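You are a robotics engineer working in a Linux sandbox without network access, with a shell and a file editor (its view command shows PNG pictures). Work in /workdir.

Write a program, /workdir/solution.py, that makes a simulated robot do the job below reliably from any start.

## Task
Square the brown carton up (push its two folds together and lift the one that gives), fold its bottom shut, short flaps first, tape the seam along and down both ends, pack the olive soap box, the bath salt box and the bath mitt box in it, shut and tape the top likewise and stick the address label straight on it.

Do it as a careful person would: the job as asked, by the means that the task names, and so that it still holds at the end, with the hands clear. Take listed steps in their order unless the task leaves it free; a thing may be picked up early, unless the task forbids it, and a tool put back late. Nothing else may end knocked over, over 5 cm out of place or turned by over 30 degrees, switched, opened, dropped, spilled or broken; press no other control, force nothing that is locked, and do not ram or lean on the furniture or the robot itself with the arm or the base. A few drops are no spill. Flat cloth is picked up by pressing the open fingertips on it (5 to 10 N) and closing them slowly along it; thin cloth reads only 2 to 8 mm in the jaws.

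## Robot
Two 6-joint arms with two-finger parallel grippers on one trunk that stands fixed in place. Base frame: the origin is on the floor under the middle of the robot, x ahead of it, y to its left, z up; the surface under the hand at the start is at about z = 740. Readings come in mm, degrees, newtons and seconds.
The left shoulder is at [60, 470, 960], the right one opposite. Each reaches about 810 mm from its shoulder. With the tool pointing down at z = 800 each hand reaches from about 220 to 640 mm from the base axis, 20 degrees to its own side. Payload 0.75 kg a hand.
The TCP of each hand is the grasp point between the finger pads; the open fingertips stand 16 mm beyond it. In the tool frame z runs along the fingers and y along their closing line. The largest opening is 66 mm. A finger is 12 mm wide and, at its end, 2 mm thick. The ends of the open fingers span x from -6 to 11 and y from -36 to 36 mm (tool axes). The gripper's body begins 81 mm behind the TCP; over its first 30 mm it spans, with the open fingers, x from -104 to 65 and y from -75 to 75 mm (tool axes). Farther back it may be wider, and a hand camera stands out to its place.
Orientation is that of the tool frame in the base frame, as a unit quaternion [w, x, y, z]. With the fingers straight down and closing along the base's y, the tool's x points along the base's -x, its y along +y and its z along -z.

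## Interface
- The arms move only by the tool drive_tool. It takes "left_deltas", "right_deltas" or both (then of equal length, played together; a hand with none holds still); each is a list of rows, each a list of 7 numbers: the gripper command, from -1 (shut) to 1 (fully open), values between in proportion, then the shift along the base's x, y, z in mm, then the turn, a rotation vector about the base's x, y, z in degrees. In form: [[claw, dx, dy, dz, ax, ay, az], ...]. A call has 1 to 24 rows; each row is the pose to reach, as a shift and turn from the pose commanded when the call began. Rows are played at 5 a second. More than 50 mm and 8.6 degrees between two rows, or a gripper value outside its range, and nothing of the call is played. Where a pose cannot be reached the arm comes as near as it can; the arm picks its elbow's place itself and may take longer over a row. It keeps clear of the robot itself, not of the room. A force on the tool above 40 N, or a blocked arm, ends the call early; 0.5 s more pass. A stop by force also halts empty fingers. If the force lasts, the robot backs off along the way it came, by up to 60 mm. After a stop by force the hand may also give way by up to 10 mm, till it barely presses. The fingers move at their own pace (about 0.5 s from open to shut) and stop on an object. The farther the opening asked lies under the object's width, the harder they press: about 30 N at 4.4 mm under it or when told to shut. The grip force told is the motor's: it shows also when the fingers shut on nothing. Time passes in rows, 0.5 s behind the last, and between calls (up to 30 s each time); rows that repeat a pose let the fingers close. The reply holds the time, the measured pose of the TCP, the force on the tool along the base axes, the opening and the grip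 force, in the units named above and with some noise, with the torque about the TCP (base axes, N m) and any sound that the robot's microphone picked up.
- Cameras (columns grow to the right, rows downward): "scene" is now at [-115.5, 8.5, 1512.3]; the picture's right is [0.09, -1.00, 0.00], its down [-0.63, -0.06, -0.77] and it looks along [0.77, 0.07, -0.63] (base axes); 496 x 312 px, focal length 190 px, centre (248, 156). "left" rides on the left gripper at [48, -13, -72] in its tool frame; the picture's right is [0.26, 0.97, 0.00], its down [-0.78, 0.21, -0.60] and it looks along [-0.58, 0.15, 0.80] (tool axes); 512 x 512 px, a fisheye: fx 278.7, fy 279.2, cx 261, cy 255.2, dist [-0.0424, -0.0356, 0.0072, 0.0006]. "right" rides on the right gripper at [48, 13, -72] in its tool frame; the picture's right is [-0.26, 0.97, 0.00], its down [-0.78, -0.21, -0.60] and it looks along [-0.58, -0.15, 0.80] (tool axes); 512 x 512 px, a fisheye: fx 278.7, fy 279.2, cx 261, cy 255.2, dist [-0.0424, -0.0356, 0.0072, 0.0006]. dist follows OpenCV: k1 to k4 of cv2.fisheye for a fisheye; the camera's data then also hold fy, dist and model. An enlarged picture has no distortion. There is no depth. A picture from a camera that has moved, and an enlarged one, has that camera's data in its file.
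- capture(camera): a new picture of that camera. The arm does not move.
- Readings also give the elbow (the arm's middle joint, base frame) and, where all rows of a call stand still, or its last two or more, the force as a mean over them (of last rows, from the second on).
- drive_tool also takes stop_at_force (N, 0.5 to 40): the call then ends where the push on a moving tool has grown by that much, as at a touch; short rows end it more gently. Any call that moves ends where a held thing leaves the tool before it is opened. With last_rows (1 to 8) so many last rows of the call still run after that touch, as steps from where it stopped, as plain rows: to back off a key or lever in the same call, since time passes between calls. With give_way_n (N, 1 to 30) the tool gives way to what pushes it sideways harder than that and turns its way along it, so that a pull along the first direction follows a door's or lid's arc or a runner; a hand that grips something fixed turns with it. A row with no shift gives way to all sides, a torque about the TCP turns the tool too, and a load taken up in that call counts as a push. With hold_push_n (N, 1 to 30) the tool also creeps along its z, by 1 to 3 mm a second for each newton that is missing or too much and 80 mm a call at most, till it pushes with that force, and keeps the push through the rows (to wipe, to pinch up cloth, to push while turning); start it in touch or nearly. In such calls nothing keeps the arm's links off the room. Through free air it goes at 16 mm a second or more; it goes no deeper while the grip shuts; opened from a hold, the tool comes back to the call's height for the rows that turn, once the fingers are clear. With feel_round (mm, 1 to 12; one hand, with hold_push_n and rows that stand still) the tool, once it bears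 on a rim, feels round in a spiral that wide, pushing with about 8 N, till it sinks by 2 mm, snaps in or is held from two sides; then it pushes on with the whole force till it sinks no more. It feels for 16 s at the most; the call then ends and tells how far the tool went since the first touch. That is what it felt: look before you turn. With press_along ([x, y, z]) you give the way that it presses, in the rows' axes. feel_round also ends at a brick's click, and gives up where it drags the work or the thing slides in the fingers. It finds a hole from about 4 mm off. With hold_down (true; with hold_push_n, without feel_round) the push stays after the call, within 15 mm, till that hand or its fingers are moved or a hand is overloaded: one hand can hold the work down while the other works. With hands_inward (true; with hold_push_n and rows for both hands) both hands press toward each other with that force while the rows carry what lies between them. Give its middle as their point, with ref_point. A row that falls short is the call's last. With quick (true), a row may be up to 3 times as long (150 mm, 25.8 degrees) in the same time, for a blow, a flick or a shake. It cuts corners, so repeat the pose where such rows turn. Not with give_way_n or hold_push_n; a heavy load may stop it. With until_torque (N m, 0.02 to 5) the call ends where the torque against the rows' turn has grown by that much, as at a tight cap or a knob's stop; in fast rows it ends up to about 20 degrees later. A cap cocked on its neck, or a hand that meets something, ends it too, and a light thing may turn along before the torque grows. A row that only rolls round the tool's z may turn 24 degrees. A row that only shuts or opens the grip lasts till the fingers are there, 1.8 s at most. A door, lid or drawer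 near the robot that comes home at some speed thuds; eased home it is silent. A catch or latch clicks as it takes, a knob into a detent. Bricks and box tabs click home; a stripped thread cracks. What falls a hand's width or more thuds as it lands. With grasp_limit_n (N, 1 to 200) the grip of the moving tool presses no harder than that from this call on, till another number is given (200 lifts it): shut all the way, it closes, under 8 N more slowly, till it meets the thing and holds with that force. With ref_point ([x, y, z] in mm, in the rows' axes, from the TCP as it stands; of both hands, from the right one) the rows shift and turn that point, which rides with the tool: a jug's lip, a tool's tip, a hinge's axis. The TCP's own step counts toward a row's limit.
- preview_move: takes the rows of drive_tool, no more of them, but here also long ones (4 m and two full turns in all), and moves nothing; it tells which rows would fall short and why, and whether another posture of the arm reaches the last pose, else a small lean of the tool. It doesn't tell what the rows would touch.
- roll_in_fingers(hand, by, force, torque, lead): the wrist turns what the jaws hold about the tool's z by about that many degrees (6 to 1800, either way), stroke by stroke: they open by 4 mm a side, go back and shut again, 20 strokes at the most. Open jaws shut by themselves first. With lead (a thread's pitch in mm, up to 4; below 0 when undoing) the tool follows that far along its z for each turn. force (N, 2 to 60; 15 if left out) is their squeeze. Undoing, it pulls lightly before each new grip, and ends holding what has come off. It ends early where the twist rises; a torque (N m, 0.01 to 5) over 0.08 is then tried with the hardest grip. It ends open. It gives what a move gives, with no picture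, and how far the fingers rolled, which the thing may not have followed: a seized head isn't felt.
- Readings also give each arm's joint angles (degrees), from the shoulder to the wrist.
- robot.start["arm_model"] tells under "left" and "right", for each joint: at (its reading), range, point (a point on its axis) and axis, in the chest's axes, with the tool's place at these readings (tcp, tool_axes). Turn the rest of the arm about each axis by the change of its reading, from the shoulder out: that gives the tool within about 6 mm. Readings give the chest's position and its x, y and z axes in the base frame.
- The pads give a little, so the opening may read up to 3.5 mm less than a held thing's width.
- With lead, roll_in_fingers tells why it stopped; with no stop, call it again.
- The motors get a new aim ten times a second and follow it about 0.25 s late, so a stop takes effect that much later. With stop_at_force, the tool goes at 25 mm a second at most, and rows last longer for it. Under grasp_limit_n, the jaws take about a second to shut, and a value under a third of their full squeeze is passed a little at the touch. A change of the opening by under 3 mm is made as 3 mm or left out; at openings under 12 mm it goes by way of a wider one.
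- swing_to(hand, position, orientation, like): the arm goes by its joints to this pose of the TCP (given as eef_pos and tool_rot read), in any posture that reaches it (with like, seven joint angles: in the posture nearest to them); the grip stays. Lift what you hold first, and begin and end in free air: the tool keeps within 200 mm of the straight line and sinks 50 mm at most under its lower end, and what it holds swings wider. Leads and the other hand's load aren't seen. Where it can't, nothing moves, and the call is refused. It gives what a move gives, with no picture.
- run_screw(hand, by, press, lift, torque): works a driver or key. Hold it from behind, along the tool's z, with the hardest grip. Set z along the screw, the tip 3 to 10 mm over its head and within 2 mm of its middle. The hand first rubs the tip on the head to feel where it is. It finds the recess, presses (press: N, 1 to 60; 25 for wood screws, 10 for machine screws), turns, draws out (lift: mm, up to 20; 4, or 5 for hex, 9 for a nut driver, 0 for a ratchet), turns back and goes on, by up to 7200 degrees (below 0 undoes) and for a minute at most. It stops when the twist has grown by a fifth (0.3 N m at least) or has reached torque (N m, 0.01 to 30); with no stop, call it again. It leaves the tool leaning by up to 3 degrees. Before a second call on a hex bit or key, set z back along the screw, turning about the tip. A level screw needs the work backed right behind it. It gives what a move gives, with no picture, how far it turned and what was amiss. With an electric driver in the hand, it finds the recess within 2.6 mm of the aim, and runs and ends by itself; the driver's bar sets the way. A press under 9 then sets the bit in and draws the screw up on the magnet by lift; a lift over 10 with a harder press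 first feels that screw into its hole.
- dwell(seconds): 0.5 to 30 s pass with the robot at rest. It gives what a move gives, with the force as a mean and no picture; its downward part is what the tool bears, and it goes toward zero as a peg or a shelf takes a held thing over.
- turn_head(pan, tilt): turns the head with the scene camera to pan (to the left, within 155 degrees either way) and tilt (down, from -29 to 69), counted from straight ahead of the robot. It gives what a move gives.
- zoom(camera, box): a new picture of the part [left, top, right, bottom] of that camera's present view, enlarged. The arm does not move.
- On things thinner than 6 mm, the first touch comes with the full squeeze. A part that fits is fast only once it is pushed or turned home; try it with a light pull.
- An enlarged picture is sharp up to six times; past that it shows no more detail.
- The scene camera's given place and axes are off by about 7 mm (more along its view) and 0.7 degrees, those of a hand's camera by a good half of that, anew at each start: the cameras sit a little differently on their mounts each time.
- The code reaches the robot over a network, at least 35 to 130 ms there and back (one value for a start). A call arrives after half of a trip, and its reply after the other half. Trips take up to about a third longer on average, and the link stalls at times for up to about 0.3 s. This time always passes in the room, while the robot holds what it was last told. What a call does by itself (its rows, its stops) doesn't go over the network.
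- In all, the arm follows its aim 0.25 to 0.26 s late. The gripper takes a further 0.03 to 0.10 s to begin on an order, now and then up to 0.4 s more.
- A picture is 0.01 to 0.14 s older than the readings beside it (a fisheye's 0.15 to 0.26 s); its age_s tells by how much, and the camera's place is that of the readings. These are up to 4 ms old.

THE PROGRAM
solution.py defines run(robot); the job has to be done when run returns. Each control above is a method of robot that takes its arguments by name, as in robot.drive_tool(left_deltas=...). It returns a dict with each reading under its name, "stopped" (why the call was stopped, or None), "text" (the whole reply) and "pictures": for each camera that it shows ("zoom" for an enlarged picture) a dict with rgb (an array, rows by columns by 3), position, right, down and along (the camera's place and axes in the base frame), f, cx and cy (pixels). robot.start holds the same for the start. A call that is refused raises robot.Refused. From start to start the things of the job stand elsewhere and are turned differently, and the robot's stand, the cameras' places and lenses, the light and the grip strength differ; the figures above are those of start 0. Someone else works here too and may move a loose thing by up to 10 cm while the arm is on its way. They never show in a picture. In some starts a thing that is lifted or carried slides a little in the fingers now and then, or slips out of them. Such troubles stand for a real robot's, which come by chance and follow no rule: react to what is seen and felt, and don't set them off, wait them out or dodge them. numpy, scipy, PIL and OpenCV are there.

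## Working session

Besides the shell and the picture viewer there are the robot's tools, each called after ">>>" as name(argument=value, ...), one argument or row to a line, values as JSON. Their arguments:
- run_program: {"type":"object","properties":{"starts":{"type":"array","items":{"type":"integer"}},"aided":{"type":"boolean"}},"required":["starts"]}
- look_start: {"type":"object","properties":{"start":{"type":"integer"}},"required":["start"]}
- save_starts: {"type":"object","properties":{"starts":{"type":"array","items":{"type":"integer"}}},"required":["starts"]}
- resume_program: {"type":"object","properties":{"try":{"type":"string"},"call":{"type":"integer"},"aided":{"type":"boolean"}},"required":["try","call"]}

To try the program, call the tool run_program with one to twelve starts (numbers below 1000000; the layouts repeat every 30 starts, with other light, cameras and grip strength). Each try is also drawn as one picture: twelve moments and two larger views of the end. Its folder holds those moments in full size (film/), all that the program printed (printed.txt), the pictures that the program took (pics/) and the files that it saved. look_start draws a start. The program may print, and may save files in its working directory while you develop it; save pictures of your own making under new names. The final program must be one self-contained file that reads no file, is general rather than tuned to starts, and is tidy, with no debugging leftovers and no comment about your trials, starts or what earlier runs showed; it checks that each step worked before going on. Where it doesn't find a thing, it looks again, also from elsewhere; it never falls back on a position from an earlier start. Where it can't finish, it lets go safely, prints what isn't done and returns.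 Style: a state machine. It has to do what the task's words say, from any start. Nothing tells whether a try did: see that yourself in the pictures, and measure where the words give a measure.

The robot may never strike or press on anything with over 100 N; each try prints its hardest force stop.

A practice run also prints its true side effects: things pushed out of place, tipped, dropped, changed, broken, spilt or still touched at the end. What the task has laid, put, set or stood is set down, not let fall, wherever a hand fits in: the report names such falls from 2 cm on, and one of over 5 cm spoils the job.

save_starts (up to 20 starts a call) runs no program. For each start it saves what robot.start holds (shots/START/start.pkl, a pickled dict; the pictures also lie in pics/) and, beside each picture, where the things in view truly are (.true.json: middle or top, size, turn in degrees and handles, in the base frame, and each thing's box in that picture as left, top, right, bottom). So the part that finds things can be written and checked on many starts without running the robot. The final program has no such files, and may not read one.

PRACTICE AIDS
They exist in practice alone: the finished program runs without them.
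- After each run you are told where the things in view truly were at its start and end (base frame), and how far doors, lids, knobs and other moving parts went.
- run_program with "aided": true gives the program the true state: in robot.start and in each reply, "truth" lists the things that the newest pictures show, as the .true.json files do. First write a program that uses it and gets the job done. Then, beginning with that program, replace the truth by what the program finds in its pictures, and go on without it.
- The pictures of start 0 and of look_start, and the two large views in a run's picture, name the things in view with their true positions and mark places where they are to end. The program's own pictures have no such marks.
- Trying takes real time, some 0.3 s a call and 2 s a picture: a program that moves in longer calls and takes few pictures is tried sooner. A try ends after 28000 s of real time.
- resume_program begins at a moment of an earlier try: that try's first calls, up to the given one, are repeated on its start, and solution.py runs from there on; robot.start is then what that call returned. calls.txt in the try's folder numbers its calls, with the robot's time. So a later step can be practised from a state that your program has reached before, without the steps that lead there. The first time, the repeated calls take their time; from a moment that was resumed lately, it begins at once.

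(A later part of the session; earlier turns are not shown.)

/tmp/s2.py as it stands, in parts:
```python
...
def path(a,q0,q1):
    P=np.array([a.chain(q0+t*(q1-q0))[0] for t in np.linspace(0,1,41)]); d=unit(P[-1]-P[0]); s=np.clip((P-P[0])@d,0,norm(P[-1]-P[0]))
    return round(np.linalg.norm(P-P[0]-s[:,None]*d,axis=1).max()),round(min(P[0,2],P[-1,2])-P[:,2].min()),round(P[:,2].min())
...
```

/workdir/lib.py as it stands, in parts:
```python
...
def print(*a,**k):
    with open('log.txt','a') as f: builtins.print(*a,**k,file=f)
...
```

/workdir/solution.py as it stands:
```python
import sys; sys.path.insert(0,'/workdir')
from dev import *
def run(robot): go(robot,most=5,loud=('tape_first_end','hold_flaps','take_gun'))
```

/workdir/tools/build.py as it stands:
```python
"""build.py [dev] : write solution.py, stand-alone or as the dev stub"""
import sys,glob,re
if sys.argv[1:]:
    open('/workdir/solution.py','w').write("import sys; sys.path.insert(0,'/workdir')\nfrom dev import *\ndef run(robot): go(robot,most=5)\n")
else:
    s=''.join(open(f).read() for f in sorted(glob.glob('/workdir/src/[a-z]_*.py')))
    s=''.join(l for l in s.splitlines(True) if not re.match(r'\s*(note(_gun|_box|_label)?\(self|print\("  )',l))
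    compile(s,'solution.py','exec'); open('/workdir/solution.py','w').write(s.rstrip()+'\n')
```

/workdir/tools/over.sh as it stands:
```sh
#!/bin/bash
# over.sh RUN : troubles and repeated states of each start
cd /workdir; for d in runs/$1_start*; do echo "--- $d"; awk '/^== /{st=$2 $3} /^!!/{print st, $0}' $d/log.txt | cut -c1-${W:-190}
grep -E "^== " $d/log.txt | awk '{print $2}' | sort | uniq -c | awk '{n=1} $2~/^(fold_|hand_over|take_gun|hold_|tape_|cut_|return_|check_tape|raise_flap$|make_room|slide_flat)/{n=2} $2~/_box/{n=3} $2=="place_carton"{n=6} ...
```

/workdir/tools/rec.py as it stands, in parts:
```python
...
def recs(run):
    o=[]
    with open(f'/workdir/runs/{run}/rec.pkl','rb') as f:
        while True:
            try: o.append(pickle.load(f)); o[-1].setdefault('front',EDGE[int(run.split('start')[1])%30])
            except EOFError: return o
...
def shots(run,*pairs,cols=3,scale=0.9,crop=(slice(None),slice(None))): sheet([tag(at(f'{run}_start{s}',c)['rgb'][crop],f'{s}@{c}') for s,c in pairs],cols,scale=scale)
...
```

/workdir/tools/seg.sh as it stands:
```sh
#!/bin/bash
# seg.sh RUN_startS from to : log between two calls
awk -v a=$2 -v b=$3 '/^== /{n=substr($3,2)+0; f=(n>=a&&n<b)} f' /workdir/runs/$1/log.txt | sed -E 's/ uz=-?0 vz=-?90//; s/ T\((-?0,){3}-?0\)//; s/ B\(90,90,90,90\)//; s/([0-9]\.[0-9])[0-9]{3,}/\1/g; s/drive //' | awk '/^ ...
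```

>>> run_program(
  starts=[155199,635477,661026,310376,803960,793783,543244,25066],
  aided=true,
)

```text
start 155199: the program ran to its end; ended at 1036 s after 668 calls; force stops 0; side effects: none; picture: runs/098_start155199/film.png
truly, at the start (base frame, mm): brown carton middle [454.0, -33.0, 742.0], turned -72.0 degrees; olive soap box middle [493.0, 191.0, 776.0], turned -11.0 degrees; brown carton inside top [414.0, -46.0, 813.0], turned -72.0 degrees; bath salt box middle [547.0, 260.0, 781.0], turned -11.0 degrees; bath mitt box middle [527.0, 343.0, 779.0], turned -11.0 degrees; address label middle [462.0, -558.0, 815.0], turned -67.0 degrees; brown carton back bottom flap middle [417.0, -192.0, 751.0], turned to 0.0 degrees (shut 90.0, open 0.0); brown carton front bottom flap middle [374.0, -59.0, 742.0], turned to 0.0 degrees (shut 90.0, open 0.0); brown carton left bottom flap middle [369.0, -29.0, 748.0], turned to 0.0 degrees (shut 90.0, open 0.0); brown carton left wall middle [445.0, -5.0, 748.0], turned to 2.0 degrees (shut 90.0, open 0.0); brown carton back wall middle [497.0, -167.0, 751.0], turned to 178.0 degrees (shut 90.0, open 0.0); red tape gun middle [433.0, -337.0, 769.0], turned -14.0 degrees; brown carton left top flap middle [521.0, 20.0, 748.0], turned to 0.0 degrees (shut 90.0, open 0.0); brown carton front top flap middle [534.0, -8.0, 742.0], turned to 0.0 degrees (shut 90.0, open 0.0); gift board middle [527.0, 264.0, 744.0], turned -11.0 degrees; brown carton back top flap middle [577.0, -141.0, 751.0], turned to 0.0 degrees (shut 90.0, open 0.0)
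truly, at the end (base frame, mm): brown carton middle [330.0, -53.0, 790.0], turned 152.0 degrees; olive soap box middle [353.0, 3.0, 771.0], turned -116.0 degrees; brown carton inside top [363.0, 10.0, 748.0], turned 152.0 degrees; bath salt box middle [407.0, -39.0, 780.0], turned -118.0 degrees; bath mitt box middle [312.0, 28.0, 778.0], turned -116.0 degrees; address label middle [462.0, -558.0, 815.0], turned -67.0 degrees; label feeder middle [497.0, -543.0, 777.0], turned -67.0 degrees
truly, parts that move: brown carton back bottom flap turns from 90 (shut) to 0 (open) degrees: 0 at the start, -82.5 to 90.4 on the way, 90 at the end; brown carton front bottom flap turns from 90 (shut) to 0 (open) degrees: 0 at the start, -1.5 to 90.7 on the way, 90 at the end; brown carton left bottom flap turns from 90 (shut) to 0 (open) degrees: 0 at the start, 0 to 119.9 on the way, 89.7 at the end; brown carton left wall turns from 90 (shut) to 0 (open) degrees: 2 at the start, 2 to 135 on the way, 89.8 at the end; brown carton back wall turns from 90 (shut) to 0 (open) degrees: 178 at the start, 45 to 178 on the way, 90.2 at the end; brown carton left top flap turns from 90 (shut) to 0 (open) degrees: 0 at the start, 0 to 107.7 on the way, 90 at the end; brown carton front top flap turns from 90 (shut) to 0 (open) degrees: 0 at the start, -1.3 to 90.8 on the way, 90.2 at the end; brown carton back top flap turns from 90 (shut) to 0 (open) degrees: 0 at the start, -1.5 to 90.4 on the way, 90.3 at the end

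start 635477: the program ran to its end; ended at 1029 s after 630 calls; force stops 0; side effects: none; picture: runs/098_start635477/film.png
truly, at the start (base frame, mm): olive soap box middle [650.0, 330.0, 776.0], turned 40.0 degrees; brown carton inside top [444.0, 80.0, 813.0], turned -92.0 degrees; bath salt box middle [630.0, 415.0, 781.0], turned 40.0 degrees; bath mitt box middle [553.0, 452.0, 779.0], turned 40.0 degrees; address label middle [466.0, -434.0, 815.0], turned -78.0 degrees; brown carton back bottom flap middle [398.0, -58.0, 751.0], turned to 0.0 degrees (shut 90.0, open 0.0); brown carton back wall middle [481.0, -61.0, 751.0], turned to 178.0 degrees (shut 90.0, open 0.0); brown carton front bottom flap middle [402.0, 82.0, 742.0], turned to 0.0 degrees (shut 90.0, open 0.0); brown carton left bottom flap middle [407.0, 112.0, 748.0], turned to 0.0 degrees (shut 90.0, open 0.0); brown carton back top flap middle [565.0, -63.0, 751.0], turned to 0.0 degrees (shut 90.0, open 0.0); red tape gun middle [496.0, -234.0, 769.0], turned -4.0 degrees; brown carton left wall middle [487.0, 109.0, 748.0], turned to 2.0 degrees (shut 90.0, open 0.0); brown carton front top flap middle [569.0, 77.0, 742.0], turned to 0.0 degrees (shut 90.0, open 0.0); brown carton left top flap middle [566.0, 107.0, 748.0], turned to 0.0 degrees (shut 90.0, open 0.0)
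truly, at the end (base frame, mm): brown carton middle [345.0, -56.0, 790.0], turned 151.0 degrees; olive soap box middle [380.0, 3.0, 771.0], turned -121.0 degrees; brown carton inside top [380.0, 6.0, 748.0], turned 151.0 degrees; bath salt box middle [426.0, -38.0, 780.0], turned -120.0 degrees; bath mitt box middle [328.0, 24.0, 778.0], turned -116.0 degrees; address label middle [361.0, -23.0, 840.0], turned -118.0 degrees
truly, parts that move: brown carton back bottom flap turns from 90 (shut) to 0 (open) degrees: 0 at the start, -87.5 to 90.4 on the way, 90 at the end; brown carton back wall turns from 90 (shut) to 0 (open) degrees: 178 at the start, 45 to 178 on the way, 90.8 at the end; brown carton front bottom flap turns from 90 (shut) to 0 (open) degrees: 0 at the start, -1.6 to 90.8 on the way, 90 at the end; brown carton left bottom flap turns from 90 (shut) to 0 (open) degrees: 0 at the start, 0 to 122.1 on the way, 89.7 at the end; brown carton back top flap turns from 90 (shut) to 0 (open) degrees: 0 at the start, -1.2 to 90.3 on the way, 90.3 at the end; brown carton left wall turns from 90 (shut) to 0 (open) degrees: 2 at the start, 2 to 135 on the way, 89.2 at the end; brown carton front top flap turns from 90 (shut) to 0 (open) degrees: 0 at the start, -1.8 to 90.6 on the way, 90.3 at the end; brown carton left top flap turns from 90 (shut) to 0 (open) degrees: 0 at the start, 0 to 107.6 on the way, 89.9 at the end

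start 661026: the program ran to its end; ended at 1027 s after 633 calls; force stops 0; side effects: none; picture: runs/098_start661026/film.png
truly, at the start (base frame, mm): brown carton middle [372.0, 65.0, 742.0], turned -95.0 degrees; olive soap box middle [434.0, 441.0, 776.0], turned -156.0 degrees; brown carton inside top [330.0, 69.0, 813.0], turned -95.0 degrees; bath salt box middle [430.0, 353.0, 781.0], turned -156.0 degrees; bath mitt box middle [493.0, 296.0, 779.0], turned -156.0 degrees; address label middle [432.0, -455.0, 815.0], turned -90.0 degrees; brown carton back wall middle [358.0, -75.0, 751.0], turned to 178.0 degrees (shut 90.0, open 0.0); brown carton back bottom flap middle [275.0, -67.0, 751.0], turned to 0.0 degrees (shut 90.0, open 0.0); brown carton left wall middle [375.0, 95.0, 748.0], turned to 2.0 degrees (shut 90.0, open 0.0); brown carton back top flap middle [442.0, -83.0, 751.0], turned to 0.0 degrees (shut 90.0, open 0.0); brown carton front bottom flap middle [288.0, 73.0, 742.0], turned to 0.0 degrees (shut 90.0, open 0.0); brown carton left bottom flap middle [295.0, 102.0, 748.0], turned to 0.0 degrees (shut 90.0, open 0.0); brown carton front top flap middle [455.0, 57.0, 742.0], turned to 0.0 degrees (shut 90.0, open 0.0); gift board middle [448.0, 361.0, 744.0], turned -156.0 degrees; brown carton left top flap middle [454.0, 87.0, 748.0], turned to 0.0 degrees (shut 90.0, open 0.0); red tape gun middle [420.0, -310.0, 769.0], turned 0.0 degrees
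truly, at the end (base frame, mm): brown carton middle [329.0, -43.0, 790.0], turned 151.0 degrees; olive soap box middle [352.0, 10.0, 771.0], turned 62.0 degrees; brown carton inside top [363.0, 20.0, 748.0], turned 151.0 degrees; bath salt box middle [395.0, -28.0, 780.0], turned 62.0 degrees; bath mitt box middle [309.0, 40.0, 778.0], turned 61.0 degrees; address label middle [356.0, -22.0, 840.0], turned -121.0 degrees; label feeder middle [470.0, -455.0, 777.0], turned -90.0 degrees
truly, parts that move: brown carton back wall turns from 90 (shut) to 0 (open) degrees: 178 at the start, 45 to 178 on the way, 90.5 at the end; brown carton back bottom flap turns from 90 (shut) to 0 (open) degrees: 0 at the start, -80.7 to 90.4 on the way, 90 at the end; brown carton left wall turns from 90 (shut) to 0 (open) degrees: 2 at the start, 2 to 135 on the way, 89.5 at the end; brown carton back top flap turns from 90 (shut) to 0 (open) degrees: 0 at the start, -0.4 to 90.4 on the way, 90.3 at the end; brown carton front bottom flap turns from 90 (shut) to 0 (open) degrees: 0 at the start, -1.5 to 90.7 on the way, 90 at the end; brown carton left bottom flap turns from 90 (shut) to 0 (open) degrees: 0 at the start, 0 to 122 on the way, 89.7 at the end; brown carton front top flap turns from 90 (shut) to 0 (open) degrees: 0 at the start, -2 to 90.6 on the way, 90.3 at the end; brown carton left top flap turns from 90 (shut) to 0 (open) degrees: 0 at the start, 0 to 106.2 on the way, 89.9 at the end

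start 310376: the program ran to its end; ended at 1012 s after 624 calls; force stops 0; side effects: none; picture: runs/098_start310376/film.png
truly, at the start (base frame, mm): olive soap box middle [635.0, 429.0, 776.0], turned 139.0 degrees; brown carton inside top [441.0, 107.0, 813.0], turned -81.0 degrees; bath salt box middle [554.0, 397.0, 781.0], turned 139.0 degrees; bath mitt box middle [528.0, 315.0, 779.0], turned 139.0 degrees; address label middle [474.0, -440.0, 815.0], turned -84.0 degrees; brown carton back bottom flap middle [421.0, -38.0, 751.0], turned to 0.0 degrees (shut 90.0, open 0.0); brown carton back wall middle [504.0, -25.0, 751.0], turned to 178.0 degrees (shut 90.0, open 0.0); brown carton front bottom flap middle [400.0, 100.0, 742.0], turned to 0.0 degrees (shut 90.0, open 0.0); brown carton left bottom flap middle [399.0, 131.0, 748.0], turned to 0.0 degrees (shut 90.0, open 0.0); red tape gun middle [527.0, -228.0, 769.0], turned 0.0 degrees; brown carton back top flap middle [587.0, -12.0, 751.0], turned to 0.0 degrees (shut 90.0, open 0.0); brown carton left wall middle [478.0, 143.0, 748.0], turned to 2.0 degrees (shut 90.0, open 0.0); brown carton left top flap middle [557.0, 155.0, 748.0], turned to 0.0 degrees (shut 90.0, open 0.0); gift board middle [569.0, 384.0, 744.0], turned 139.0 degrees
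truly, at the end (base frame, mm): brown carton middle [355.0, -50.0, 790.0], turned 151.0 degrees; olive soap box middle [386.0, 0.0, 771.0], turned 62.0 degrees; brown carton inside top [389.0, 13.0, 748.0], turned 151.0 degrees; bath salt box middle [437.0, -38.0, 780.0], turned 62.0 degrees; bath mitt box middle [339.0, 29.0, 778.0], turned 63.0 degrees; address label middle [370.0, -15.0, 840.0], turned -118.0 degrees
truly, parts that move: brown carton back bottom flap turns from 90 (shut) to 0 (open) degrees: 0 at the start, -96.6 to 90.4 on the way, 90 at the end; brown carton back wall turns from 90 (shut) to 0 (open) degrees: 178 at the start, 45 to 178 on the way, 90.1 at the end; brown carton front bottom flap turns from 90 (shut) to 0 (open) degrees: 0 at the start, -1.5 to 90.6 on the way, 90 at the end; brown carton left bottom flap turns from 90 (shut) to 0 (open) degrees: 0 at the start, 0 to 122.9 on the way, 89.7 at the end; brown carton back top flap turns from 90 (shut) to 0 (open) degrees: 0 at the start, -1.1 to 90.4 on the way, 90.3 at the end; brown carton left wall turns from 90 (shut) to 0 (open) degrees: 2 at the start, 2 to 135 on the way, 89.9 at the end; brown carton left top flap turns from 90 (shut) to 0 (open) degrees: 0 at the start, 0 to 108.4 on the way, 90 at the end; brown carton right bottom flap turns from 90 (shut) to 0 (open) degrees: -0 at the start, -0.1 to 111 on the way, 89.9 at the end

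start 803960: the program ran to its end; ended at 1017 s after 618 calls; force stops 0; side effects: none; picture: runs/098_start803960/film.png
truly, at the start (base frame, mm): brown carton middle [404.0, 79.0, 742.0], turned -71.0 degrees; olive soap box middle [467.0, 272.0, 776.0], turned -14.0 degrees; brown carton inside top [364.0, 66.0, 814.0], turned -71.0 degrees; bath salt box middle [525.0, 338.0, 781.0], turned -14.0 degrees; bath mitt box middle [510.0, 422.0, 779.0], turned -14.0 degrees; address label middle [429.0, -452.0, 815.0], turned -120.0 degrees; gift board middle [505.0, 343.0, 744.0], turned -14.0 degrees; brown carton back bottom flap middle [371.0, -80.0, 751.0], turned to 0.0 degrees (shut 90.0, open 0.0); brown carton front bottom flap middle [325.0, 52.0, 742.0], turned to -0.0 degrees (shut 90.0, open 0.0); brown carton left top flap middle [469.0, 134.0, 748.0], turned to 0.0 degrees (shut 90.0, open 0.0); brown carton left bottom flap middle [318.0, 81.0, 748.0], turned to 0.0 degrees (shut 90.0, open 0.0); brown carton left wall middle [394.0, 108.0, 748.0], turned to 2.0 degrees (shut 90.0, open 0.0); brown carton back wall middle [450.0, -53.0, 751.0], turned to 178.0 degrees (shut 90.0, open 0.0); brown carton front top flap middle [483.0, 107.0, 742.0], turned to -0.0 degrees (shut 90.0, open 0.0); brown carton back top flap middle [529.0, -25.0, 751.0], turned to 0.0 degrees (shut 90.0, open 0.0); red tape gun middle [464.0, -269.0, 769.0], turned 1.0 degrees
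truly, at the end (base frame, mm): brown carton middle [328.0, -39.0, 790.0], turned 151.0 degrees; olive soap box middle [351.0, 13.0, 771.0], turned -118.0 degrees; brown carton inside top [362.0, 24.0, 748.0], turned 151.0 degrees; bath salt box middle [406.0, -17.0, 780.0], turned -118.0 degrees; bath mitt box middle [313.0, 45.0, 778.0], turned -116.0 degrees; address label middle [360.0, -20.0, 840.0], turned -121.0 degrees; label feeder middle [462.0, -471.0, 777.0], turned -120.0 degrees
truly, parts that move: brown carton back bottom flap turns from 90 (shut) to 0 (open) degrees: 0 at the start, -89.4 to 90.3 on the way, 90 at the end; brown carton front bottom flap turns from 90 (shut) to 0 (open) degrees: -0 at the start, -1.5 to 90.8 on the way, 90 at the end; brown carton left top flap turns from 90 (shut) to 0 (open) degrees: 0 at the start, -3 to 106.9 on the way, 90 at the end; brown carton left bottom flap turns from 90 (shut) to 0 (open) degrees: 0 at the start, 0 to 121.1 on the way, 89.7 at the end; brown carton left wall turns from 90 (shut) to 0 (open) degrees: 2 at the start, 2 to 135 on the way, 89.1 at the end; brown carton back wall turns from 90 (shut) to 0 (open) degrees: 178 at the start, 45 to 178 on the way, 90.9 at the end; brown carton front top flap turns from 90 (shut) to 0 (open) degrees: -0 at the start, -1.5 to 90.8 on the way, 90.3 at the end; brown carton back top flap turns from 90 (shut) to 0 (open) degrees: 0 at the start, -1.5 to 90.4 on the way, 90.3 at the end

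start 793783: the program ran to its end; ended at 977 s after 605 calls; force stops 0; side effects: none; picture: runs/098_start793783/film.png
truly, at the start (base frame, mm): brown carton middle [436.0, 119.0, 742.0], turned -77.0 degrees; olive soap box middle [477.0, 324.0, 776.0], turned -14.0 degrees; brown carton inside top [395.0, 110.0, 813.0], turned -77.0 degrees; bath salt box middle [535.0, 390.0, 781.0], turned -14.0 degrees; bath mitt box middle [521.0, 474.0, 779.0], turned -14.0 degrees; address label middle [424.0, -429.0, 815.0], turned -87.0 degrees; brown carton back bottom flap middle [386.0, -36.0, 751.0], turned to 0.0 degrees (shut 90.0, open 0.0); brown carton back wall middle [468.0, -17.0, 751.0], turned to 178.0 degrees (shut 90.0, open 0.0); brown carton front bottom flap middle [355.0, 100.0, 742.0], turned to 0.0 degrees (shut 90.0, open 0.0); brown carton left bottom flap middle [351.0, 130.0, 748.0], turned to 0.0 degrees (shut 90.0, open 0.0); red tape gun middle [443.0, -224.0, 769.0], turned 3.0 degrees; brown carton back top flap middle [550.0, 2.0, 751.0], turned to 0.0 degrees (shut 90.0, open 0.0); gift board middle [516.0, 395.0, 744.0], turned -14.0 degrees; brown carton left wall middle [429.0, 149.0, 748.0], turned to 2.0 degrees (shut 90.0, open 0.0); brown carton left top flap middle [507.0, 167.0, 748.0], turned to 0.0 degrees (shut 90.0, open 0.0)
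truly, at the end (base frame, mm): brown carton middle [333.0, -39.0, 790.0], turned 152.0 degrees; olive soap box middle [360.0, 14.0, 771.0], turned -118.0 degrees; brown carton inside top [367.0, 24.0, 748.0], turned 152.0 degrees; bath salt box middle [410.0, -22.0, 780.0], turned -118.0 degrees; bath mitt box middle [318.0, 43.0, 778.0], turned -117.0 degrees; address label middle [365.0, -14.0, 840.0], turned -118.0 degrees; label feeder middle [462.0, -427.0, 777.0], turned -87.0 degrees
truly, parts that move: brown carton back bottom flap turns from 90 (shut) to 0 (open) degrees: 0 at the start, -86.7 to 90.4 on the way, 90 at the end; brown carton back wall turns from 90 (shut) to 0 (open) degrees: 178 at the start, 45 to 178 on the way, 91.4 at the end; brown carton front bottom flap turns from 90 (shut) to 0 (open) degrees: 0 at the start, -1.3 to 90.6 on the way, 90 at the end; brown carton left bottom flap turns from 90 (shut) to 0 (open) degrees: 0 at the start, 0 to 124.5 on the way, 89.7 at the end; brown carton back top flap turns from 90 (shut) to 0 (open) degrees: 0 at the start, -1.5 to 90.3 on the way, 90.3 at the end; brown carton left wall turns from 90 (shut) to 0 (open) degrees: 2 at the start, 2 to 135 on the way, 88.6 at the end; brown carton left top flap turns from 90 (shut) to 0 (open) degrees: 0 at the start, -2.2 to 107.4 on the way, 89.9 at the end; brown carton front top flap turns from 90 (shut) to 0 (open) degrees: 0 at the start, -0.8 to 90.8 on the way, 90.3 at the end

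start 543244: the program ran to its end; ended at 1084 s after 664 calls; force stops 0; side effects: none; picture: runs/098_start543244/film.png
truly, at the start (base frame, mm): brown carton middle [388.0, 116.0, 742.0], turned -79.0 degrees; olive soap box middle [460.0, 409.0, 776.0], turned -14.0 degrees; brown carton inside top [347.0, 108.0, 813.0], turned -79.0 degrees; bath salt box middle [518.0, 474.0, 781.0], turned -14.0 degrees; bath mitt box middle [503.0, 559.0, 779.0], turned -14.0 degrees; address label middle [424.0, -371.0, 815.0], turned -83.0 degrees; brown carton back bottom flap middle [333.0, -37.0, 751.0], turned to 0.0 degrees (shut 90.0, open 0.0); brown carton front bottom flap middle [306.0, 100.0, 742.0], turned to 0.0 degrees (shut 90.0, open 0.0); brown carton left bottom flap middle [304.0, 130.0, 748.0], turned to 0.0 degrees (shut 90.0, open 0.0); brown carton back wall middle [416.0, -21.0, 751.0], turned to 178.0 degrees (shut 90.0, open 0.0); brown carton left wall middle [382.0, 146.0, 748.0], turned to 2.0 degrees (shut 90.0, open 0.0); brown carton back top flap middle [498.0, -4.0, 751.0], turned to 0.0 degrees (shut 90.0, open 0.0); brown carton front top flap middle [470.0, 133.0, 742.0], turned to 0.0 degrees (shut 90.0, open 0.0); brown carton left top flap middle [461.0, 161.0, 748.0], turned to 0.0 degrees (shut 90.0, open 0.0); red tape gun middle [483.0, -173.0, 769.0], turned 3.0 degrees; gift board middle [498.0, 479.0, 744.0], turned -14.0 degrees
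truly, at the end (base frame, mm): brown carton middle [331.0, -41.0, 790.0], turned 151.0 degrees; olive soap box middle [361.0, 13.0, 771.0], turned -120.0 degrees; brown carton inside top [366.0, 22.0, 748.0], turned 151.0 degrees; bath salt box middle [407.0, -26.0, 780.0], turned -119.0 degrees; address label middle [362.0, -18.0, 840.0], turned -121.0 degrees
truly, parts that move: brown carton back bottom flap turns from 90 (shut) to 0 (open) degrees: 0 at the start, -71.8 to 90.4 on the way, 90 at the end; brown carton front bottom flap turns from 90 (shut) to 0 (open) degrees: 0 at the start, -1.5 to 90.8 on the way, 90 at the end; brown carton left bottom flap turns from 90 (shut) to 0 (open) degrees: 0 at the start, 0 to 122.6 on the way, 89.7 at the end; brown carton back wall turns from 90 (shut) to 0 (open) degrees: 178 at the start, 45 to 178 on the way, 91.1 at the end; brown carton left wall turns from 90 (shut) to 0 (open) degrees: 2 at the start, 2 to 135 on the way, 88.9 at the end; brown carton back top flap turns from 90 (shut) to 0 (open) degrees: 0 at the start, -0.5 to 90.4 on the way, 90.3 at the end; brown carton front top flap turns from 90 (shut) to 0 (open) degrees: 0 at the start, -1.6 to 90.7 on the way, 90.3 at the end; brown carton left top flap turns from 90 (shut) to 0 (open) degrees: 0 at the start, -2.1 to 107 on the way, 89.9 at the end

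start 25066: the program ran to its end; ended at 1009 s after 605 calls; force stops 0; side effects: none; picture: runs/098_start25066/film.png
truly, at the start (base frame, mm): brown carton middle [400.0, 15.0, 742.0], turned -64.0 degrees; olive soap box middle [431.0, 401.0, 776.0], turned -169.0 degrees; brown carton inside top [362.0, -4.0, 813.0], turned -64.0 degrees; bath salt box middle [407.0, 317.0, 781.0], turned -169.0 degrees; bath mitt box middle [457.0, 247.0, 779.0], turned -169.0 degrees; address label middle [440.0, -510.0, 815.0], turned -118.0 degrees; gift board middle [427.0, 321.0, 744.0], turned -169.0 degrees; brown carton left top flap middle [459.0, 77.0, 748.0], turned to 0.0 degrees (shut 90.0, open 0.0); brown carton left wall middle [387.0, 42.0, 748.0], turned to 2.0 degrees (shut 90.0, open 0.0); brown carton left bottom flap middle [315.0, 6.0, 748.0], turned to 0.0 degrees (shut 90.0, open 0.0); brown carton front top flap middle [475.0, 52.0, 742.0], turned to 0.0 degrees (shut 90.0, open 0.0); brown carton front bottom flap middle [325.0, -22.0, 742.0], turned to 0.0 degrees (shut 90.0, open 0.0); brown carton back bottom flap middle [387.0, -148.0, 751.0], turned to 0.0 degrees (shut 90.0, open 0.0); brown carton back wall middle [462.0, -111.0, 751.0], turned to 178.0 degrees (shut 90.0, open 0.0); brown carton back top flap middle [537.0, -73.0, 751.0], turned to 0.0 degrees (shut 90.0, open 0.0); red tape gun middle [441.0, -326.0, 769.0], turned -11.0 degrees
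truly, at the end (base frame, mm): brown carton middle [324.0, -39.0, 790.0], turned 152.0 degrees; olive soap box middle [350.0, 14.0, 771.0], turned 62.0 degrees; brown carton inside top [357.0, 25.0, 748.0], turned 152.0 degrees; bath salt box middle [400.0, -23.0, 780.0], turned 62.0 degrees; bath mitt box middle [309.0, 43.0, 778.0], turned 63.0 degrees; address label middle [353.0, -16.0, 840.0], turned -118.0 degrees; label feeder middle [473.0, -528.0, 777.0], turned -118.0 degrees
truly, parts that move: brown carton left top flap turns from 90 (shut) to 0 (open) degrees: 0 at the start, -2.3 to 107.4 on the way, 89.9 at the end; brown carton left wall turns from 90 (shut) to 0 (open) degrees: 2 at the start, 2 to 135 on the way, 89.4 at the end; brown carton left bottom flap turns from 90 (shut) to 0 (open) degrees: 0 at the start, 0 to 122.4 on the way, 89.7 at the end; brown carton front top flap turns from 90 (shut) to 0 (open) degrees: 0 at the start, -1.1 to 90.8 on the way, 90.3 at the end; brown carton front bottom flap turns from 90 (shut) to 0 (open) degrees: 0 at the start, -1.5 to 90.6 on the way, 90 at the end; brown carton back bottom flap turns from 90 (shut) to 0 (open) degrees: 0 at the start, -89.8 to 90.4 on the way, 90 at the end; brown carton back wall turns from 90 (shut) to 0 (open) degrees: 178 at the start, 45 to 178 on the way, 90.6 at the end; brown carton back top flap turns from 90 (shut) to 0 (open) degrees: 0 at the start, -0.9 to 90.3 on the way, 90.3 at the end
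```

```bash
cd /workdir; python3 tools/build.py >/dev/null; md5sum solution.py; tools/over.sh 098; grep -n "^== " runs/098_start155199/log.txt | tr '\n' ' ' | sed -E 's/[0-9]+:== //g'; echo; W=220 tools/seg.sh 098_start155199 225 262
```

```text
64128a8e2d8d593b25807a023f10b8b2  solution.py
--- runs/098_start155199
return_gun@565 !! return gun: a move was stopped (stopped in row 20 (right hand): the held thing left the tool; the commanded pose is now the measured one)
take_gun@579 !! take gun: the tape gun is not to be seen
take_gun@600 !! take gun: the tape gun is not to be seen
take_gun@623 !! take gun: the tape gun is not to be seen
take_gun@644 !! take gun: the tape gun is not to be seen
give_up@662 !! Not done: tape the top, stick the label on
place_carton×7 recover×5 review_taping×5 take_gun×6 
--- runs/098_start25066
  askew -0.5 
--- runs/098_start310376
raise_flap_further×1   askew 0.5349999999999966 
--- runs/098_start543244
fold_near_flap×4 raise_flap_further×1   askew -0.9999999999999858 
--- runs/098_start635477
  askew 0.910000000000025 
--- runs/098_start661026
  askew -2.0 
--- runs/098_start793783
  askew -0.25 
--- runs/098_start803960
  askew -3.0 
calibrate @0 survey @46 slide_flat @57 slide_flat @81 raise_flap @81 raise_flap @109 open_carton @110 make_room @144 make_room @157 square @157 stand_up @180 place_carton @193 place_carton @205 fold_short_flaps @205 hand_over @213 fold_near_flap @225 fold_far_flap @236 take_gun @249 hold_flaps @263 tape_first_end @268 tape_seam @283 tape_last_end @300 cut_tape @310 return_gun @315 check_tape @325 turn_over @329 place_carton @346 place_carton @358 take_box @358 set_box_in @373 place_carton @395 take_box @395 set_box_in @406 place_carton @426 take_box @426 set_box_in @438 place_carton @457 fold_short_flaps @457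 hand_over @465 fold_near_flap @477 fold_far_flap @487 take_gun @500 hold_flaps @515 tape_first_end @520 tape_seam @534 tape_last_end @550 cut_tape @560 return_gun @565 recover @570 check_tape @575 review_taping @577 take_gun @579 recover @593 review_taping @596 take_gun @600 recover @616 review_taping @619 take_gun @623 recover @637 review_taping @640 take_gun @644 recover @659 review_taping @662 give_up @662 None @663 
fold_near_flap@225:  edge [-0.9 -0.2  0.1]
  half [ 0.7  0.  -0.9]
  near 3.8
  e1068  glim[236] mid(353,-57,859) u-29 th=88 B(88,90,-42,90)  ERR(0,0,0) yaw0 th-3 
fold_far_flap@236:  shut[243] mid(353,-57,859) u-29 th=90 T(2,0,0,0)
  look[249] mid(353,-57,859) u-29 th=89 B(54,90,57,90)  err(-1,1,0) yaw0 tilt90
take_gun@249:  tape gun[251] (436,-334) -14 None
[252] swing R p(344,-324,881) e[-0.6  5.8  1.4] F(-1,0,3) w0.0 
[253] R p(342,-322,810) e[-2.   7.6  1. ] F(1,1,3) w49.9 
  tape gun[255] (436,-334) -12 err(2,1) 2
[256] R p(369,-327,762) e[-1.9  9.5  0.1] F(-4,-1,4) w49.9 
[257] R p(371,-326,762) e[-0.1 10.1  0. ] F(-4,-3,4) w21.8 
[258] R p(482,-363,931) e[-3.5 21.7 -1.6] F(4,0,-3) w21.8 
[259] R p(482,-376,934) e[-3.2  8.2  1.2] F(1,1,0) w21.8 
[260] R p(484,-377,1045) e[-1.6  7.6  2.2] F(2,2,-10) w21.8 
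[261] R p(495,-157,1142) e[-5.4  8.2  7.5] F(-8,-5,-7) w21.8 
  roller[262] u,w,z (-55,-26,30) lean 4 rips [] true-believed in gun axes(-4,0,-4) tilt 92 w21.8
  pivot 1.2 2.2 294 [-0.  0.  0.]
```

```bash
cd /workdir && grep -l "left the tool" runs/*/log.txt runs/*/printed.txt 2>/dev/null; grep -H "left the tool" runs/*/log.txt | cut -c1-230 | head -30; echo; W=240 tools/seg.sh 098_start155199 550 600; sed -n 560,580p runs/098_start155199/calls.txt; sed -n 60,188p src/c_job.py
```

```text
runs/085_start199203/log.txt
runs/085_start318433/log.txt
runs/098_start155199/log.txt
runs/097_start155199/printed.txt
runs/085_start199203/log.txt:[353] drive L p(414,308,893) e[ 5.2  2.4 -8.6] F(0,0,1) w24.2 stopped in row 4 (left hand): the held thing left the tool; the commanded pose is now the measured one
runs/085_start199203/log.txt:!! take box: a move was stopped (stopped in row 4 (left hand): the held thing left the tool; the commanded pose is now the measured one)
runs/085_start199203/log.txt:[371] drive L p(435,299,836) e[ 1.8  3.7 -1. ] F(1,0,1) w27.6 stopped in row 3 (left hand): the held thing left the tool; the commanded pose is now the measured one
runs/085_start199203/log.txt:!! take box: a move was stopped (stopped in row 3 (left hand): the held thing left the tool; the commanded pose is now the measured one)
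runs/085_start199203/log.txt:[420] drive L p(500,292,898) e[1.8 4.7 0.1] F(-2,0,-1) w8.4 stopped in row 4 (left hand): the held thing left the tool; the commanded pose is now the measured one
runs/085_start199203/log.txt:!! take box: a move was stopped (stopped in row 4 (left hand): the held thing left the tool; the commanded pose is now the measured one)
runs/085_start318433/log.txt:[423] drive L p(514,472,897) e[ 8.  -2.1 -0.7] F(0,1,0) w14.9 stopped in row 4 (left hand): the held thing left the tool; the commanded pose is now the measured one
runs/085_start318433/log.txt:!! take box: a move was stopped (stopped in row 4 (left hand): the held thing left the tool; the commanded pose is now the measured one)
runs/098_start155199/log.txt:[570] drive R p(390,-296,836) e[38.9 37.  74. ] F(4,0,1) w0.0 stopped in row 20 (right hand): the held thing left the tool; the commanded pose is now the measured one
runs/098_start155199/log.txt:!! return gun: a move was stopped (stopped in row 20 (right hand): the held thing left the tool; the commanded pose is now the measured one)

tape_last_end@550:  push 2.0 22.3 [ 7.3 -4.5  0.7]
[555] R p(99,160,938) e[-5.8  9.   7.9] F(-4,4,-3) w24.4 heard: snap, rip
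  push 3.5 24.4 [-6.  -2.3 -0.4]
[556] R p(95,160,930) e[-9.4  9.1 11.4] F(-6,-1,-1) w25.8 heard: snap, rip
  down 3.8 25.8 [-2.6 -2.3 -4.2]
  down 3.8 26.4 [ 2.5 -3.9 -7.7]
[558] R p(86,164,916) e[-18.6  13.4  18.6] F(-4,-5,4) w26.4 heard: snap, rip
  down 3.8 26.4 [  6.2  -6.8 -11.9]
  roller[560] u,w,z (212,3,7) lean 81 rips [27, 5] true-believed in gun axes(13,-26,6) tilt 93 w26.4
cut_tape@560:[561] R p(213,97,1062) e[-33.5  21.7 -37.1] F(0,4,-9) w22.0 heard: snap, rip
[562] R p(242,82,1100) e[-5.   6.8  0.7] F(1,4,-9) w22.0 heard: snap
[563] R p(506,-91,1070) e[-2.1  6.1  3.6] F(-6,-5,-4) w21.8 heard: rip
  roller[564] u,w,z (-62,-35,25) lean 5 rips [29, 7] true-believed in gun axes(14,-3,-6) tilt 96 w21.8
  pivot 5.3 3.4 -232 [16.  0.  0.]
return_gun@565:[568] R p(471,-373,1055) e[-0.9  7.5 -1.6] F(10,0,-4) w21.5 heard: snap
[570] R p(390,-296,836) e[38.9 37.  74. ] F(4,0,1) w0.0 stopped in row 20 (right hand): the held thing left the tool; the commanded pose is now the measured one
!! return gun: a move was stopped (stopped in row 20 (right hand): the held thing left the tool; the commanded pose is now the measured one)
recover@570:check_tape@575:  look[576] mid(365,10,790) u-28 th=90 T(90,90,90,90)  err(69,126,0) yaw0 tilt90
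  tape [63, 63, 62, 63, 60, 63, 62, 61, 60, 60, 59, 56, 59, -1, 20, 16]
review_taping@577:  wide[579] mid(365,10,790) u-28 th=90 T(90,90,90,90)  err(69,126,0) yaw0 tilt90
take_gun@579:  tape gun[581] (470,-286) -44 None
[582] swing R p(392,-230,882) e[-0.7  7.   2.3] F(0,2,3) w0.0 
[583] R p(391,-228,811) e[-1.3  9.   1.7] F(0,2,3) w50.5 
!! take gun: the tape gun is not to be seen
recover@593:review_taping@596:  wide[600] mid(365,10,790) u-28 th=90 T(90,90,90,90)  err(69,126,0) yaw0 tilt90
560 914.6 s zoom
561 920.1 s drive_tool
562 921.7 s drive_tool
563 925.7 s drive_tool
564 925.8 s zoom
565 925.9 s zoom
566 927.2 s drive_tool
567 929.0 s drive_tool
568 932.9 s drive_tool
569 935.9 s drive_tool
570 941.0 s drive_tool
571 941.8 s drive_tool
572 944.0 s drive_tool
573 947.8 s drive_tool
574 950.1 s swing_to
575 952.4 s swing_to
576 952.5 s zoom
577 952.8 s zoom
578 952.9 s zoom
579 953.5 s zoom
580 953.8 s zoom
            start.middle + share * (end.middle - start.middle) + height * EZ)


class Job:
    """The state machine: each state is a method that does one step, checks it and names the next."""

    def __init__(self, robot):
        self.rig = Rig(robot)
        self.left, self.right = self.rig.arms
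        self.eye = Eye(self.rig)
        self.carton = self.lane = self.gun = self.held = self.way_back = self.label_grasp = self.label_sign = None
        self.end = BOTTOM
        self.to_do, self.doubtful = list(TASKS), []
        self.roller_trim = np.zeros(3)
        self.tries = Counter()
        self.state = self.review = "calibrate"

    def step(self):
        state = self.state
        self.tries[state, len(self.to_do)] += 1
        try:
            if self.attempt > MOST_TRIES.get(state, 4):
                self.state = "give_up"
            else:
                self.state = getattr(self, state)()
        except (Trouble, self.rig.robot.Refused) as trouble:
            print(f"{state.replace('_', ' ')}: {trouble}")
            self.state = None if state == "give_up" else "recover"

    @property
    def attempt(self):
        return self.tries[self.state, len(self.to_do)]

    @property
    def boxes_left(self):
        return [kind for kind in BOXES if f"pack the {kind.name}" in self.to_do]

    def tick(self, task):
        if task in self.to_do:
            self.to_do.remove(task)

    # ------------------------------------------------------------ when something goes wrong

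    def let_go(self):
        """Put down what is held, and take both hands out of the way."""
        rig, (held, arms) = self.rig, self.held or (None, ())
        if held == "gun" and self.right.width > 10:
            with suppress(Trouble):
                self.clear_gun()
            self.lay_gun_down()
        elif held == "label":
            rig.grip(self.right, jaws(10))
        elif held == "box" and self.left.width > 10:
            rig.go(self.left, Aim(np.append(self.left.pos[:2], max(self.left.pos[2], self.way_back[0].pos[2]))), *self.way_back, step=14)
            rig.grip(self.left, OPEN, grasp_limit_n=200)
        elif held == "carton":
            if len(arms) > 1 or arms[0].width > 0.8:
                rig.lower(arms, min(arm.tip[2] for arm in arms) - TABLE - 25, step=6)
            rig.move({arm: Aim(grip=jaws(arm.width + 20), load=NO_LOAD) for arm in arms}, pause=4)
        self.held = None
        rig.move({arm: Aim(load=NO_LOAD) for arm in rig.arms}, grasp_limit_n=200)
        for arm in rig.arms:
            if not is_parked(arm):
                for up in (970 - arm.tip[2], 60, 0) * int(arm.tip[2] < 1100):
                    with suppress(Trouble):
                        self.withdraw(arm, 60, max(up, 0))
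                        break
        self.park(*rig.arms)

    def recover(self):
        self.let_go()
        return self.review

    def give_up(self):
        print("Not done: " + ", ".join(self.doubtful + self.to_do))
        self.let_go()

    def lying_guesses(self):
        lying = replace(self.carton, origin=(TABLE + CARD) * EZ, axes=turn(EZ, -90))
        return [replace(lying, shear=shear).moved(self.carton.middle, 0) for shear in (2, 38, 90)]

    def review_squaring(self):
        """Go on from how the carton lies or stands."""
        standing = replace(self.carton, shear=90).standing(self.carton.middle, WORK_HEADING, bottom_up=True)
        self.carton = self.eye.likeliest([*self.lying_guesses(), standing])
        self.carton = self.eye.carton(self.carton, BACK_BOTTOM)
        if self.carton.shear < 10:
            return "slide_flat"
        return "place_carton" if not self.carton.lying else "stand_up" if self.carton.shear > LEAST_SQUARE else "make_room"

    def review_flaps(self):
        """Go on from how far the flaps are folded."""
        near, far = (self.flap_toward(side * self.seam[2]) for side in (-1, 1))
        raised = -40.0 * (far == BACK_BOTTOM)
        guesses = [self.carton.with_flaps({**dict.fromkeys(self.short_flaps, short), near: near_angle, far: far_angle})
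                   for short, near_angle, far_angle in ((0, 0, raised), (65, 0, raised), (87, 50, raised), (87, 50, 50), (90, 90, 90))]
        self.carton = self.eye.likeliest(guesses + self.lying_guesses() * (self.end == BOTTOM), near, far)
        if self.carton.lying:
            self.review = "review_squaring"
            return self.review
        if self.carton.flaps[far] > LEAST_FOLD:
            return "take_gun"
        if self.carton.flaps[near] > LEAST_FOLD:
            return "fold_near_flap"
        self.carton = self.eye.carton(self.carton, *self.short_flaps)
        return "place_carton"

    def review_taping(self):
        """Go on from where the carton stands, be its flaps down or sprung up."""
        self.carton = self.eye.likeliest([self.carton.with_flaps(dict.fromkeys(self.long_flaps, angle)) for angle in (50.0, 90.0)])
        return "take_gun"

    def review_turn(self):
        """Go on from which end of the carton is up."""
        spot, direction = self.carton.middle, bearing(self.seam[1])
        self.carton = self.eye.likeliest([self.carton.standing(spot, direction, bottom_up) for bottom_up in (True, False)])
        self.end = TOP if self.carton.axes[2, 1] > 0 else BOTTOM
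        return "place_carton" if self.end == TOP else "turn_over"

    def review_packing(self):
        """Go on from which boxes are in the carton."""
        self.carton = self.eye.likeliest([self.carton])
        for kind in self.boxes_left:
            if self.eye.shows_inside(self.carton, kind):
                self.tick(f"pack the {kind.name}")
        return "place_carton"

    # ------------------------------------------------------------ moves that several states use
```

View /workdir/runs/098_start155199/film.png

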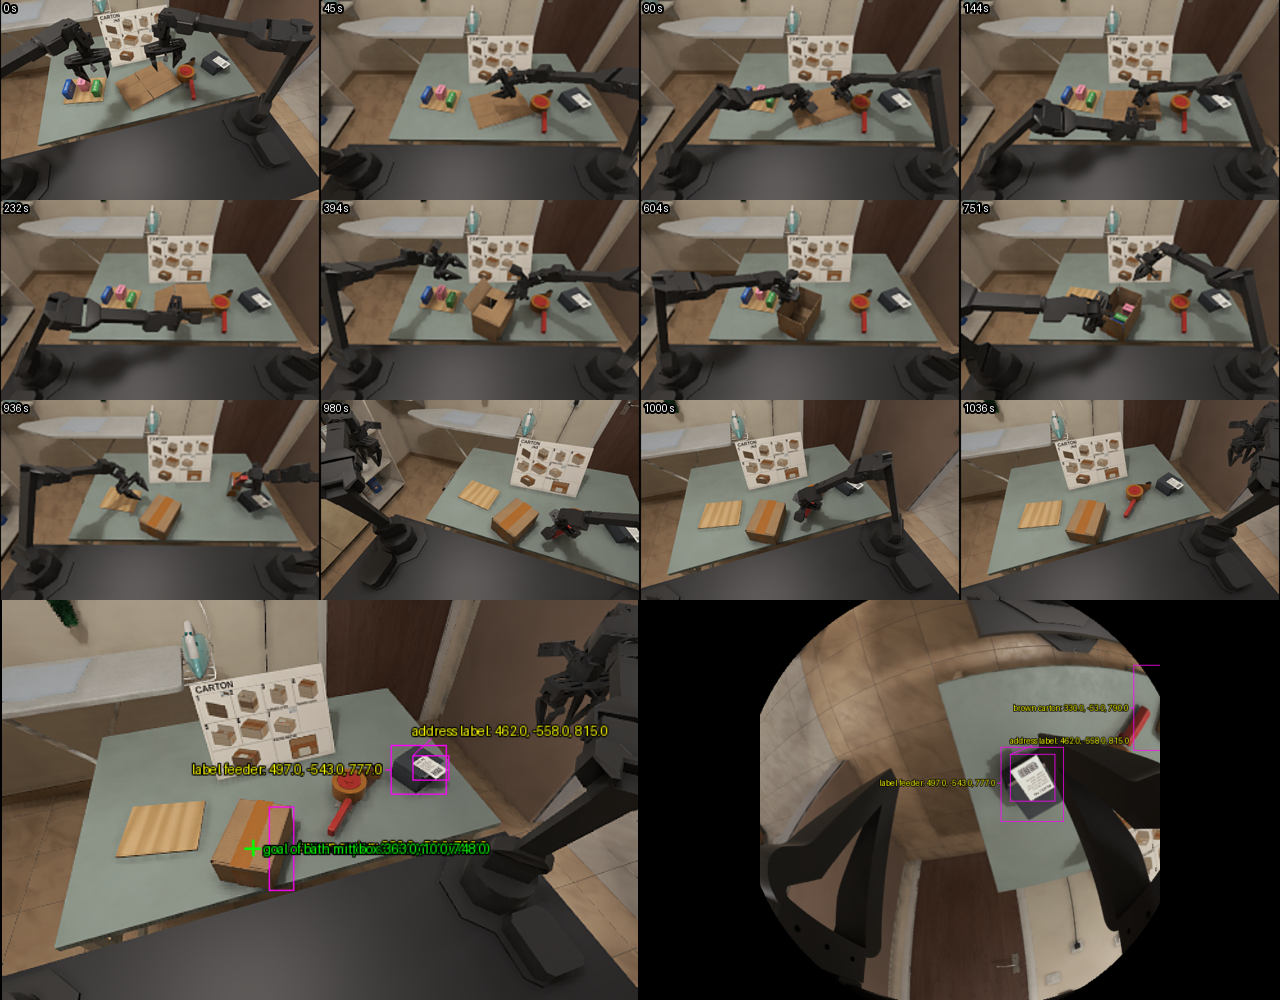

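```bash
cd /workdir && W=170 tools/seg.sh 098_start155199 263 330 | grep -vE "heard: rip$" ; echo ......; W=170 tools/seg.sh 098_start155199 500 550 | grep -vE "heard: rip$|^\[5(0|1)"; python3 - <<'E'
import sys; sys.path.insert(0,'tools')
from rec import *
R=recs('098_start155199')
print([(r['call'],r['kind']) for r in R if r['call']>545 and r['call']<600])
shots('098',*[(155199,c) for c in (549,560,564,565,577,581)],cols=3,scale=0.9)
E
```

```text
hold_flaps@263:[264] swing L p(309,-31,1051) e[ 0.7 -1.6  3.2] F(-2,5,-1) w0.0 
[265] L p(308,-29,1001) e[0.6 0.2 3.3] F(0,-1,4) w66.1 
  conf[266] mid(353,-57,859) u-29 th=89 B(54,90,57,90)  ERR(0,0,0) yaw0 th-1 
[267] L p(304,-30,926) e[-3.9 -1.1  1.5] F(-1,-2,22) w65.5 
  e591  glim[268] mid(353,-58,859) u-29 th=88  ERR(0,0,0) yaw-0 th-1 
tape_first_end@268:[269] R p(500,-134,1061) e[-2.7  6.7  8. ] F(1,0,1) w21.8 
[270] R p(500,-133,1057) e[-2.4  7.4  4. ] F(-6,-3,-4) w21.8 
[271] R p(464,-107,1054) e[-11.6  19.    1.2] F(12,4,-3) w23.5 
[274] R p(464,-112,1132) e[-1.5  8.3  1.4] F(11,7,-2) w21.8 
  roller[275] u,w,z (23,-3,25) lean -4 rips [2] true-believed in gun axes(1,-1,-4) tilt 91 w21.8
  pivot 2.4 1.2 283 [ 0.  0. -0.]
[277] R p(464,-113,1132) e[-2.3  7.   1.6] F(-7,-5,-9) w21.8 
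  miss [4.9 1.8 0.6]
[278] R p(467,-111,1134) e[-3.5  7.4  3.6] F(-9,-5,-8) w21.8 
  miss [ 0.9 -0.3 -2. ]
  roller[280] u,w,z (23,2,16) lean -4 rips [3] true-believed in gun axes(1,-2,-2) tilt 90 w21.8
  pivot 1.2 -0.3 318 [0. 0. 0.]
  landed -3.3 {'rip': 3}
  sunk -3.6
[282] R p(427,-90,1120) e[-1.6  4.9  4. ] F(8,4,6) w21.8 heard: rip, rip
  roller[283] u,w,z (80,-2,17) lean -8 rips [5] true-believed in gun axes(2,-2,-2) tilt 90 w21.8
tape_seam@283:[289] R p(363,-56,1121) e[-3.   4.2  5.1] F(6,4,8) w21.8 heard: rip, rip, rip
  roller[295] u,w,z (188,-2,18) lean -8 rips [10] true-believed in gun axes(3,-2,-1) tilt 90 w21.8
  roller[298] u,w,z (189,0,23) lean -9 rips [10] true-believed in gun axes(3,-3,-1) tilt 90 w21.8
  pivot -0.4 -0.2 284 [0. 0. 0.]
  e725  glim[300] mid(356,-58,859) u-29 th=88  ERR(3,-1,0) yaw-0 th-2 
tape_last_end@300:  push 2.0 21.8 [ 0.8 -3.  -2.5]
  push 3.5 22.0 [-0.1 -1.5 -3.8]
  down 5.0 23.8 [-9.7 -0.6 -4.1]
  down 5.0 24.4 [-9.6 -1.2 -5.1]
  down 5.0 24.6 [-6.  -1.8 -4.6]
  roller[310] u,w,z (210,-2,-20) lean 82 rips [12] true-believed in gun axes(-1,-16,7) tilt 90 w24.6
cut_tape@310:[312] R p(238,12,1169) e[-3.5  5.8  2.3] F(1,4,-10) w21.8 heard: snap
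  roller[314] u,w,z (-58,-35,26) lean 4 rips [12, 1] true-believed in gun axes(1,-2,-6) tilt 93 w21.8
  pivot 3.2 3.6 288 [0. 0. 0.]
return_gun@315:check_tape@325:  look[328] mid(354,-58,859) u-29 th=90  err(1,0,0) yaw0 tilt90
  tape [63, 68, 64, 65, 69, 66, 63, 67, 64, 64, 63, 63, 62, 64, 61, 64]
turn_over@329:  turn to [385.  -67.4 740. ] 162.0 [26, 38] [26, 34]
  conf[332] mid(353,-58,859) u-29 th=89  ERR(1,0,0) yaw-0 th-1 
  turning[336] mid(352,-58,936) u-29 uz=-0 vz=-89 th=90 T(2,0,0,0)
  span 147.5
  turning[338] mid(342,-51,912) u-44 uz=83 vz=-6 th=90 T(2,0,0,0)
  span 148.9
  turning[341] mid(407,-67,812) u16 uz=0 vz=-88 th=90 T(2,0,0,0)
  span 148.0
  look[346] mid(384,-67,790) u-16 th=91  err(41,138,0) yaw0 tilt90
......
take_gun@500:  tape gun[502] (437,-333) -14 None
  tape gun[507] (437,-335) -10 err(2,-1) 4
  roller[514] u,w,z (-58,-30,28) lean 5 rips [12, 1] true-believed in gun axes(-3,-1,-4) tilt 91 w21.8
  pivot -1.1 1.2 253 [-0.  0.  0.]
hold_flaps@515:[516] swing L p(316,39,981) e[ 0.6 -0.7  2.8] F(-3,6,0) w0.0 
  conf[518] mid(362,13,790) u-29 th=92 T(54,90,51,90)  ERR(2,1,0) yaw-58 th2 
  e665  glim[520] mid(362,12,790) u-28 th=90 T(90,90,90,90)  ERR(1,0,0) yaw-58 th1 
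tape_first_end@520:[521] R p(508,-60,993) e[-3.5  6.9  7.3] F(0,0,0) w21.8 
[522] R p(508,-59,989) e[-3.7  7.8  3.3] F(1,1,-1) w21.8 
[524] R p(468,-33,1013) e[-16.6  19.9  -3.7] F(7,1,-11) w23.5 heard: rip, snap, rip
[526] R p(473,-40,1061) e[-2.3  7.8 -1.5] F(12,9,-3) w21.8 
  roller[527] u,w,z (20,-4,21) lean -3 rips [16, 2] true-believed in gun axes(1,-1,-5) tilt 93 w21.8
  pivot 3.2 3.0 280 [0. 0. 0.]
[529] R p(472,-40,1066) e[-3.2  6.9  3.5] F(-8,-6,-5) w21.8 
  miss [1.2 3.  0.1]
  roller[531] u,w,z (24,-1,17) lean -4 rips [17, 2] true-believed in gun axes(1,-2,0) tilt 90 w21.8
  pivot -1.4 -0.8 292 [0. 0. 0.]
  landed -4.1 {'rip': 17, 'snap': 2}
  sunk -4.5
[533] R p(430,-20,1055) e[-2.3  4.9  5.4] F(8,4,6) w21.8 heard: rip, rip
  roller[534] u,w,z (80,-6,18) lean -7 rips [19, 2] true-believed in gun axes(1,-2,0) tilt 90 w21.8
tape_seam@534:[539] R p(364,16,1057) e[-5.2  5.9  7. ] F(8,6,7) w21.8 heard: rip, rip, rip
  roller[545] u,w,z (186,-5,19) lean -7 rips [24, 2] true-believed in gun axes(3,-2,0) tilt 90 w21.8
  roller[548] u,w,z (186,-4,21) lean -8 rips [24, 2] true-believed in gun axes(3,-2,0) tilt 90 w21.8
  pivot -2.1 -0.5 240 [0. 0. 0.]
  e682  glim[550] mid(362,12,790) u-28 th=90 T(90,90,90,90)  ERR(1,-1,0) yaw-58 th1 
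[(548, 'held gun'), (550, 'glimpse'), (560, 'held gun'), (564, 'held gun'), (576, 'carton'), (577, 'tape'), (579, 'wide'), (581, 'red tape gun')]
```

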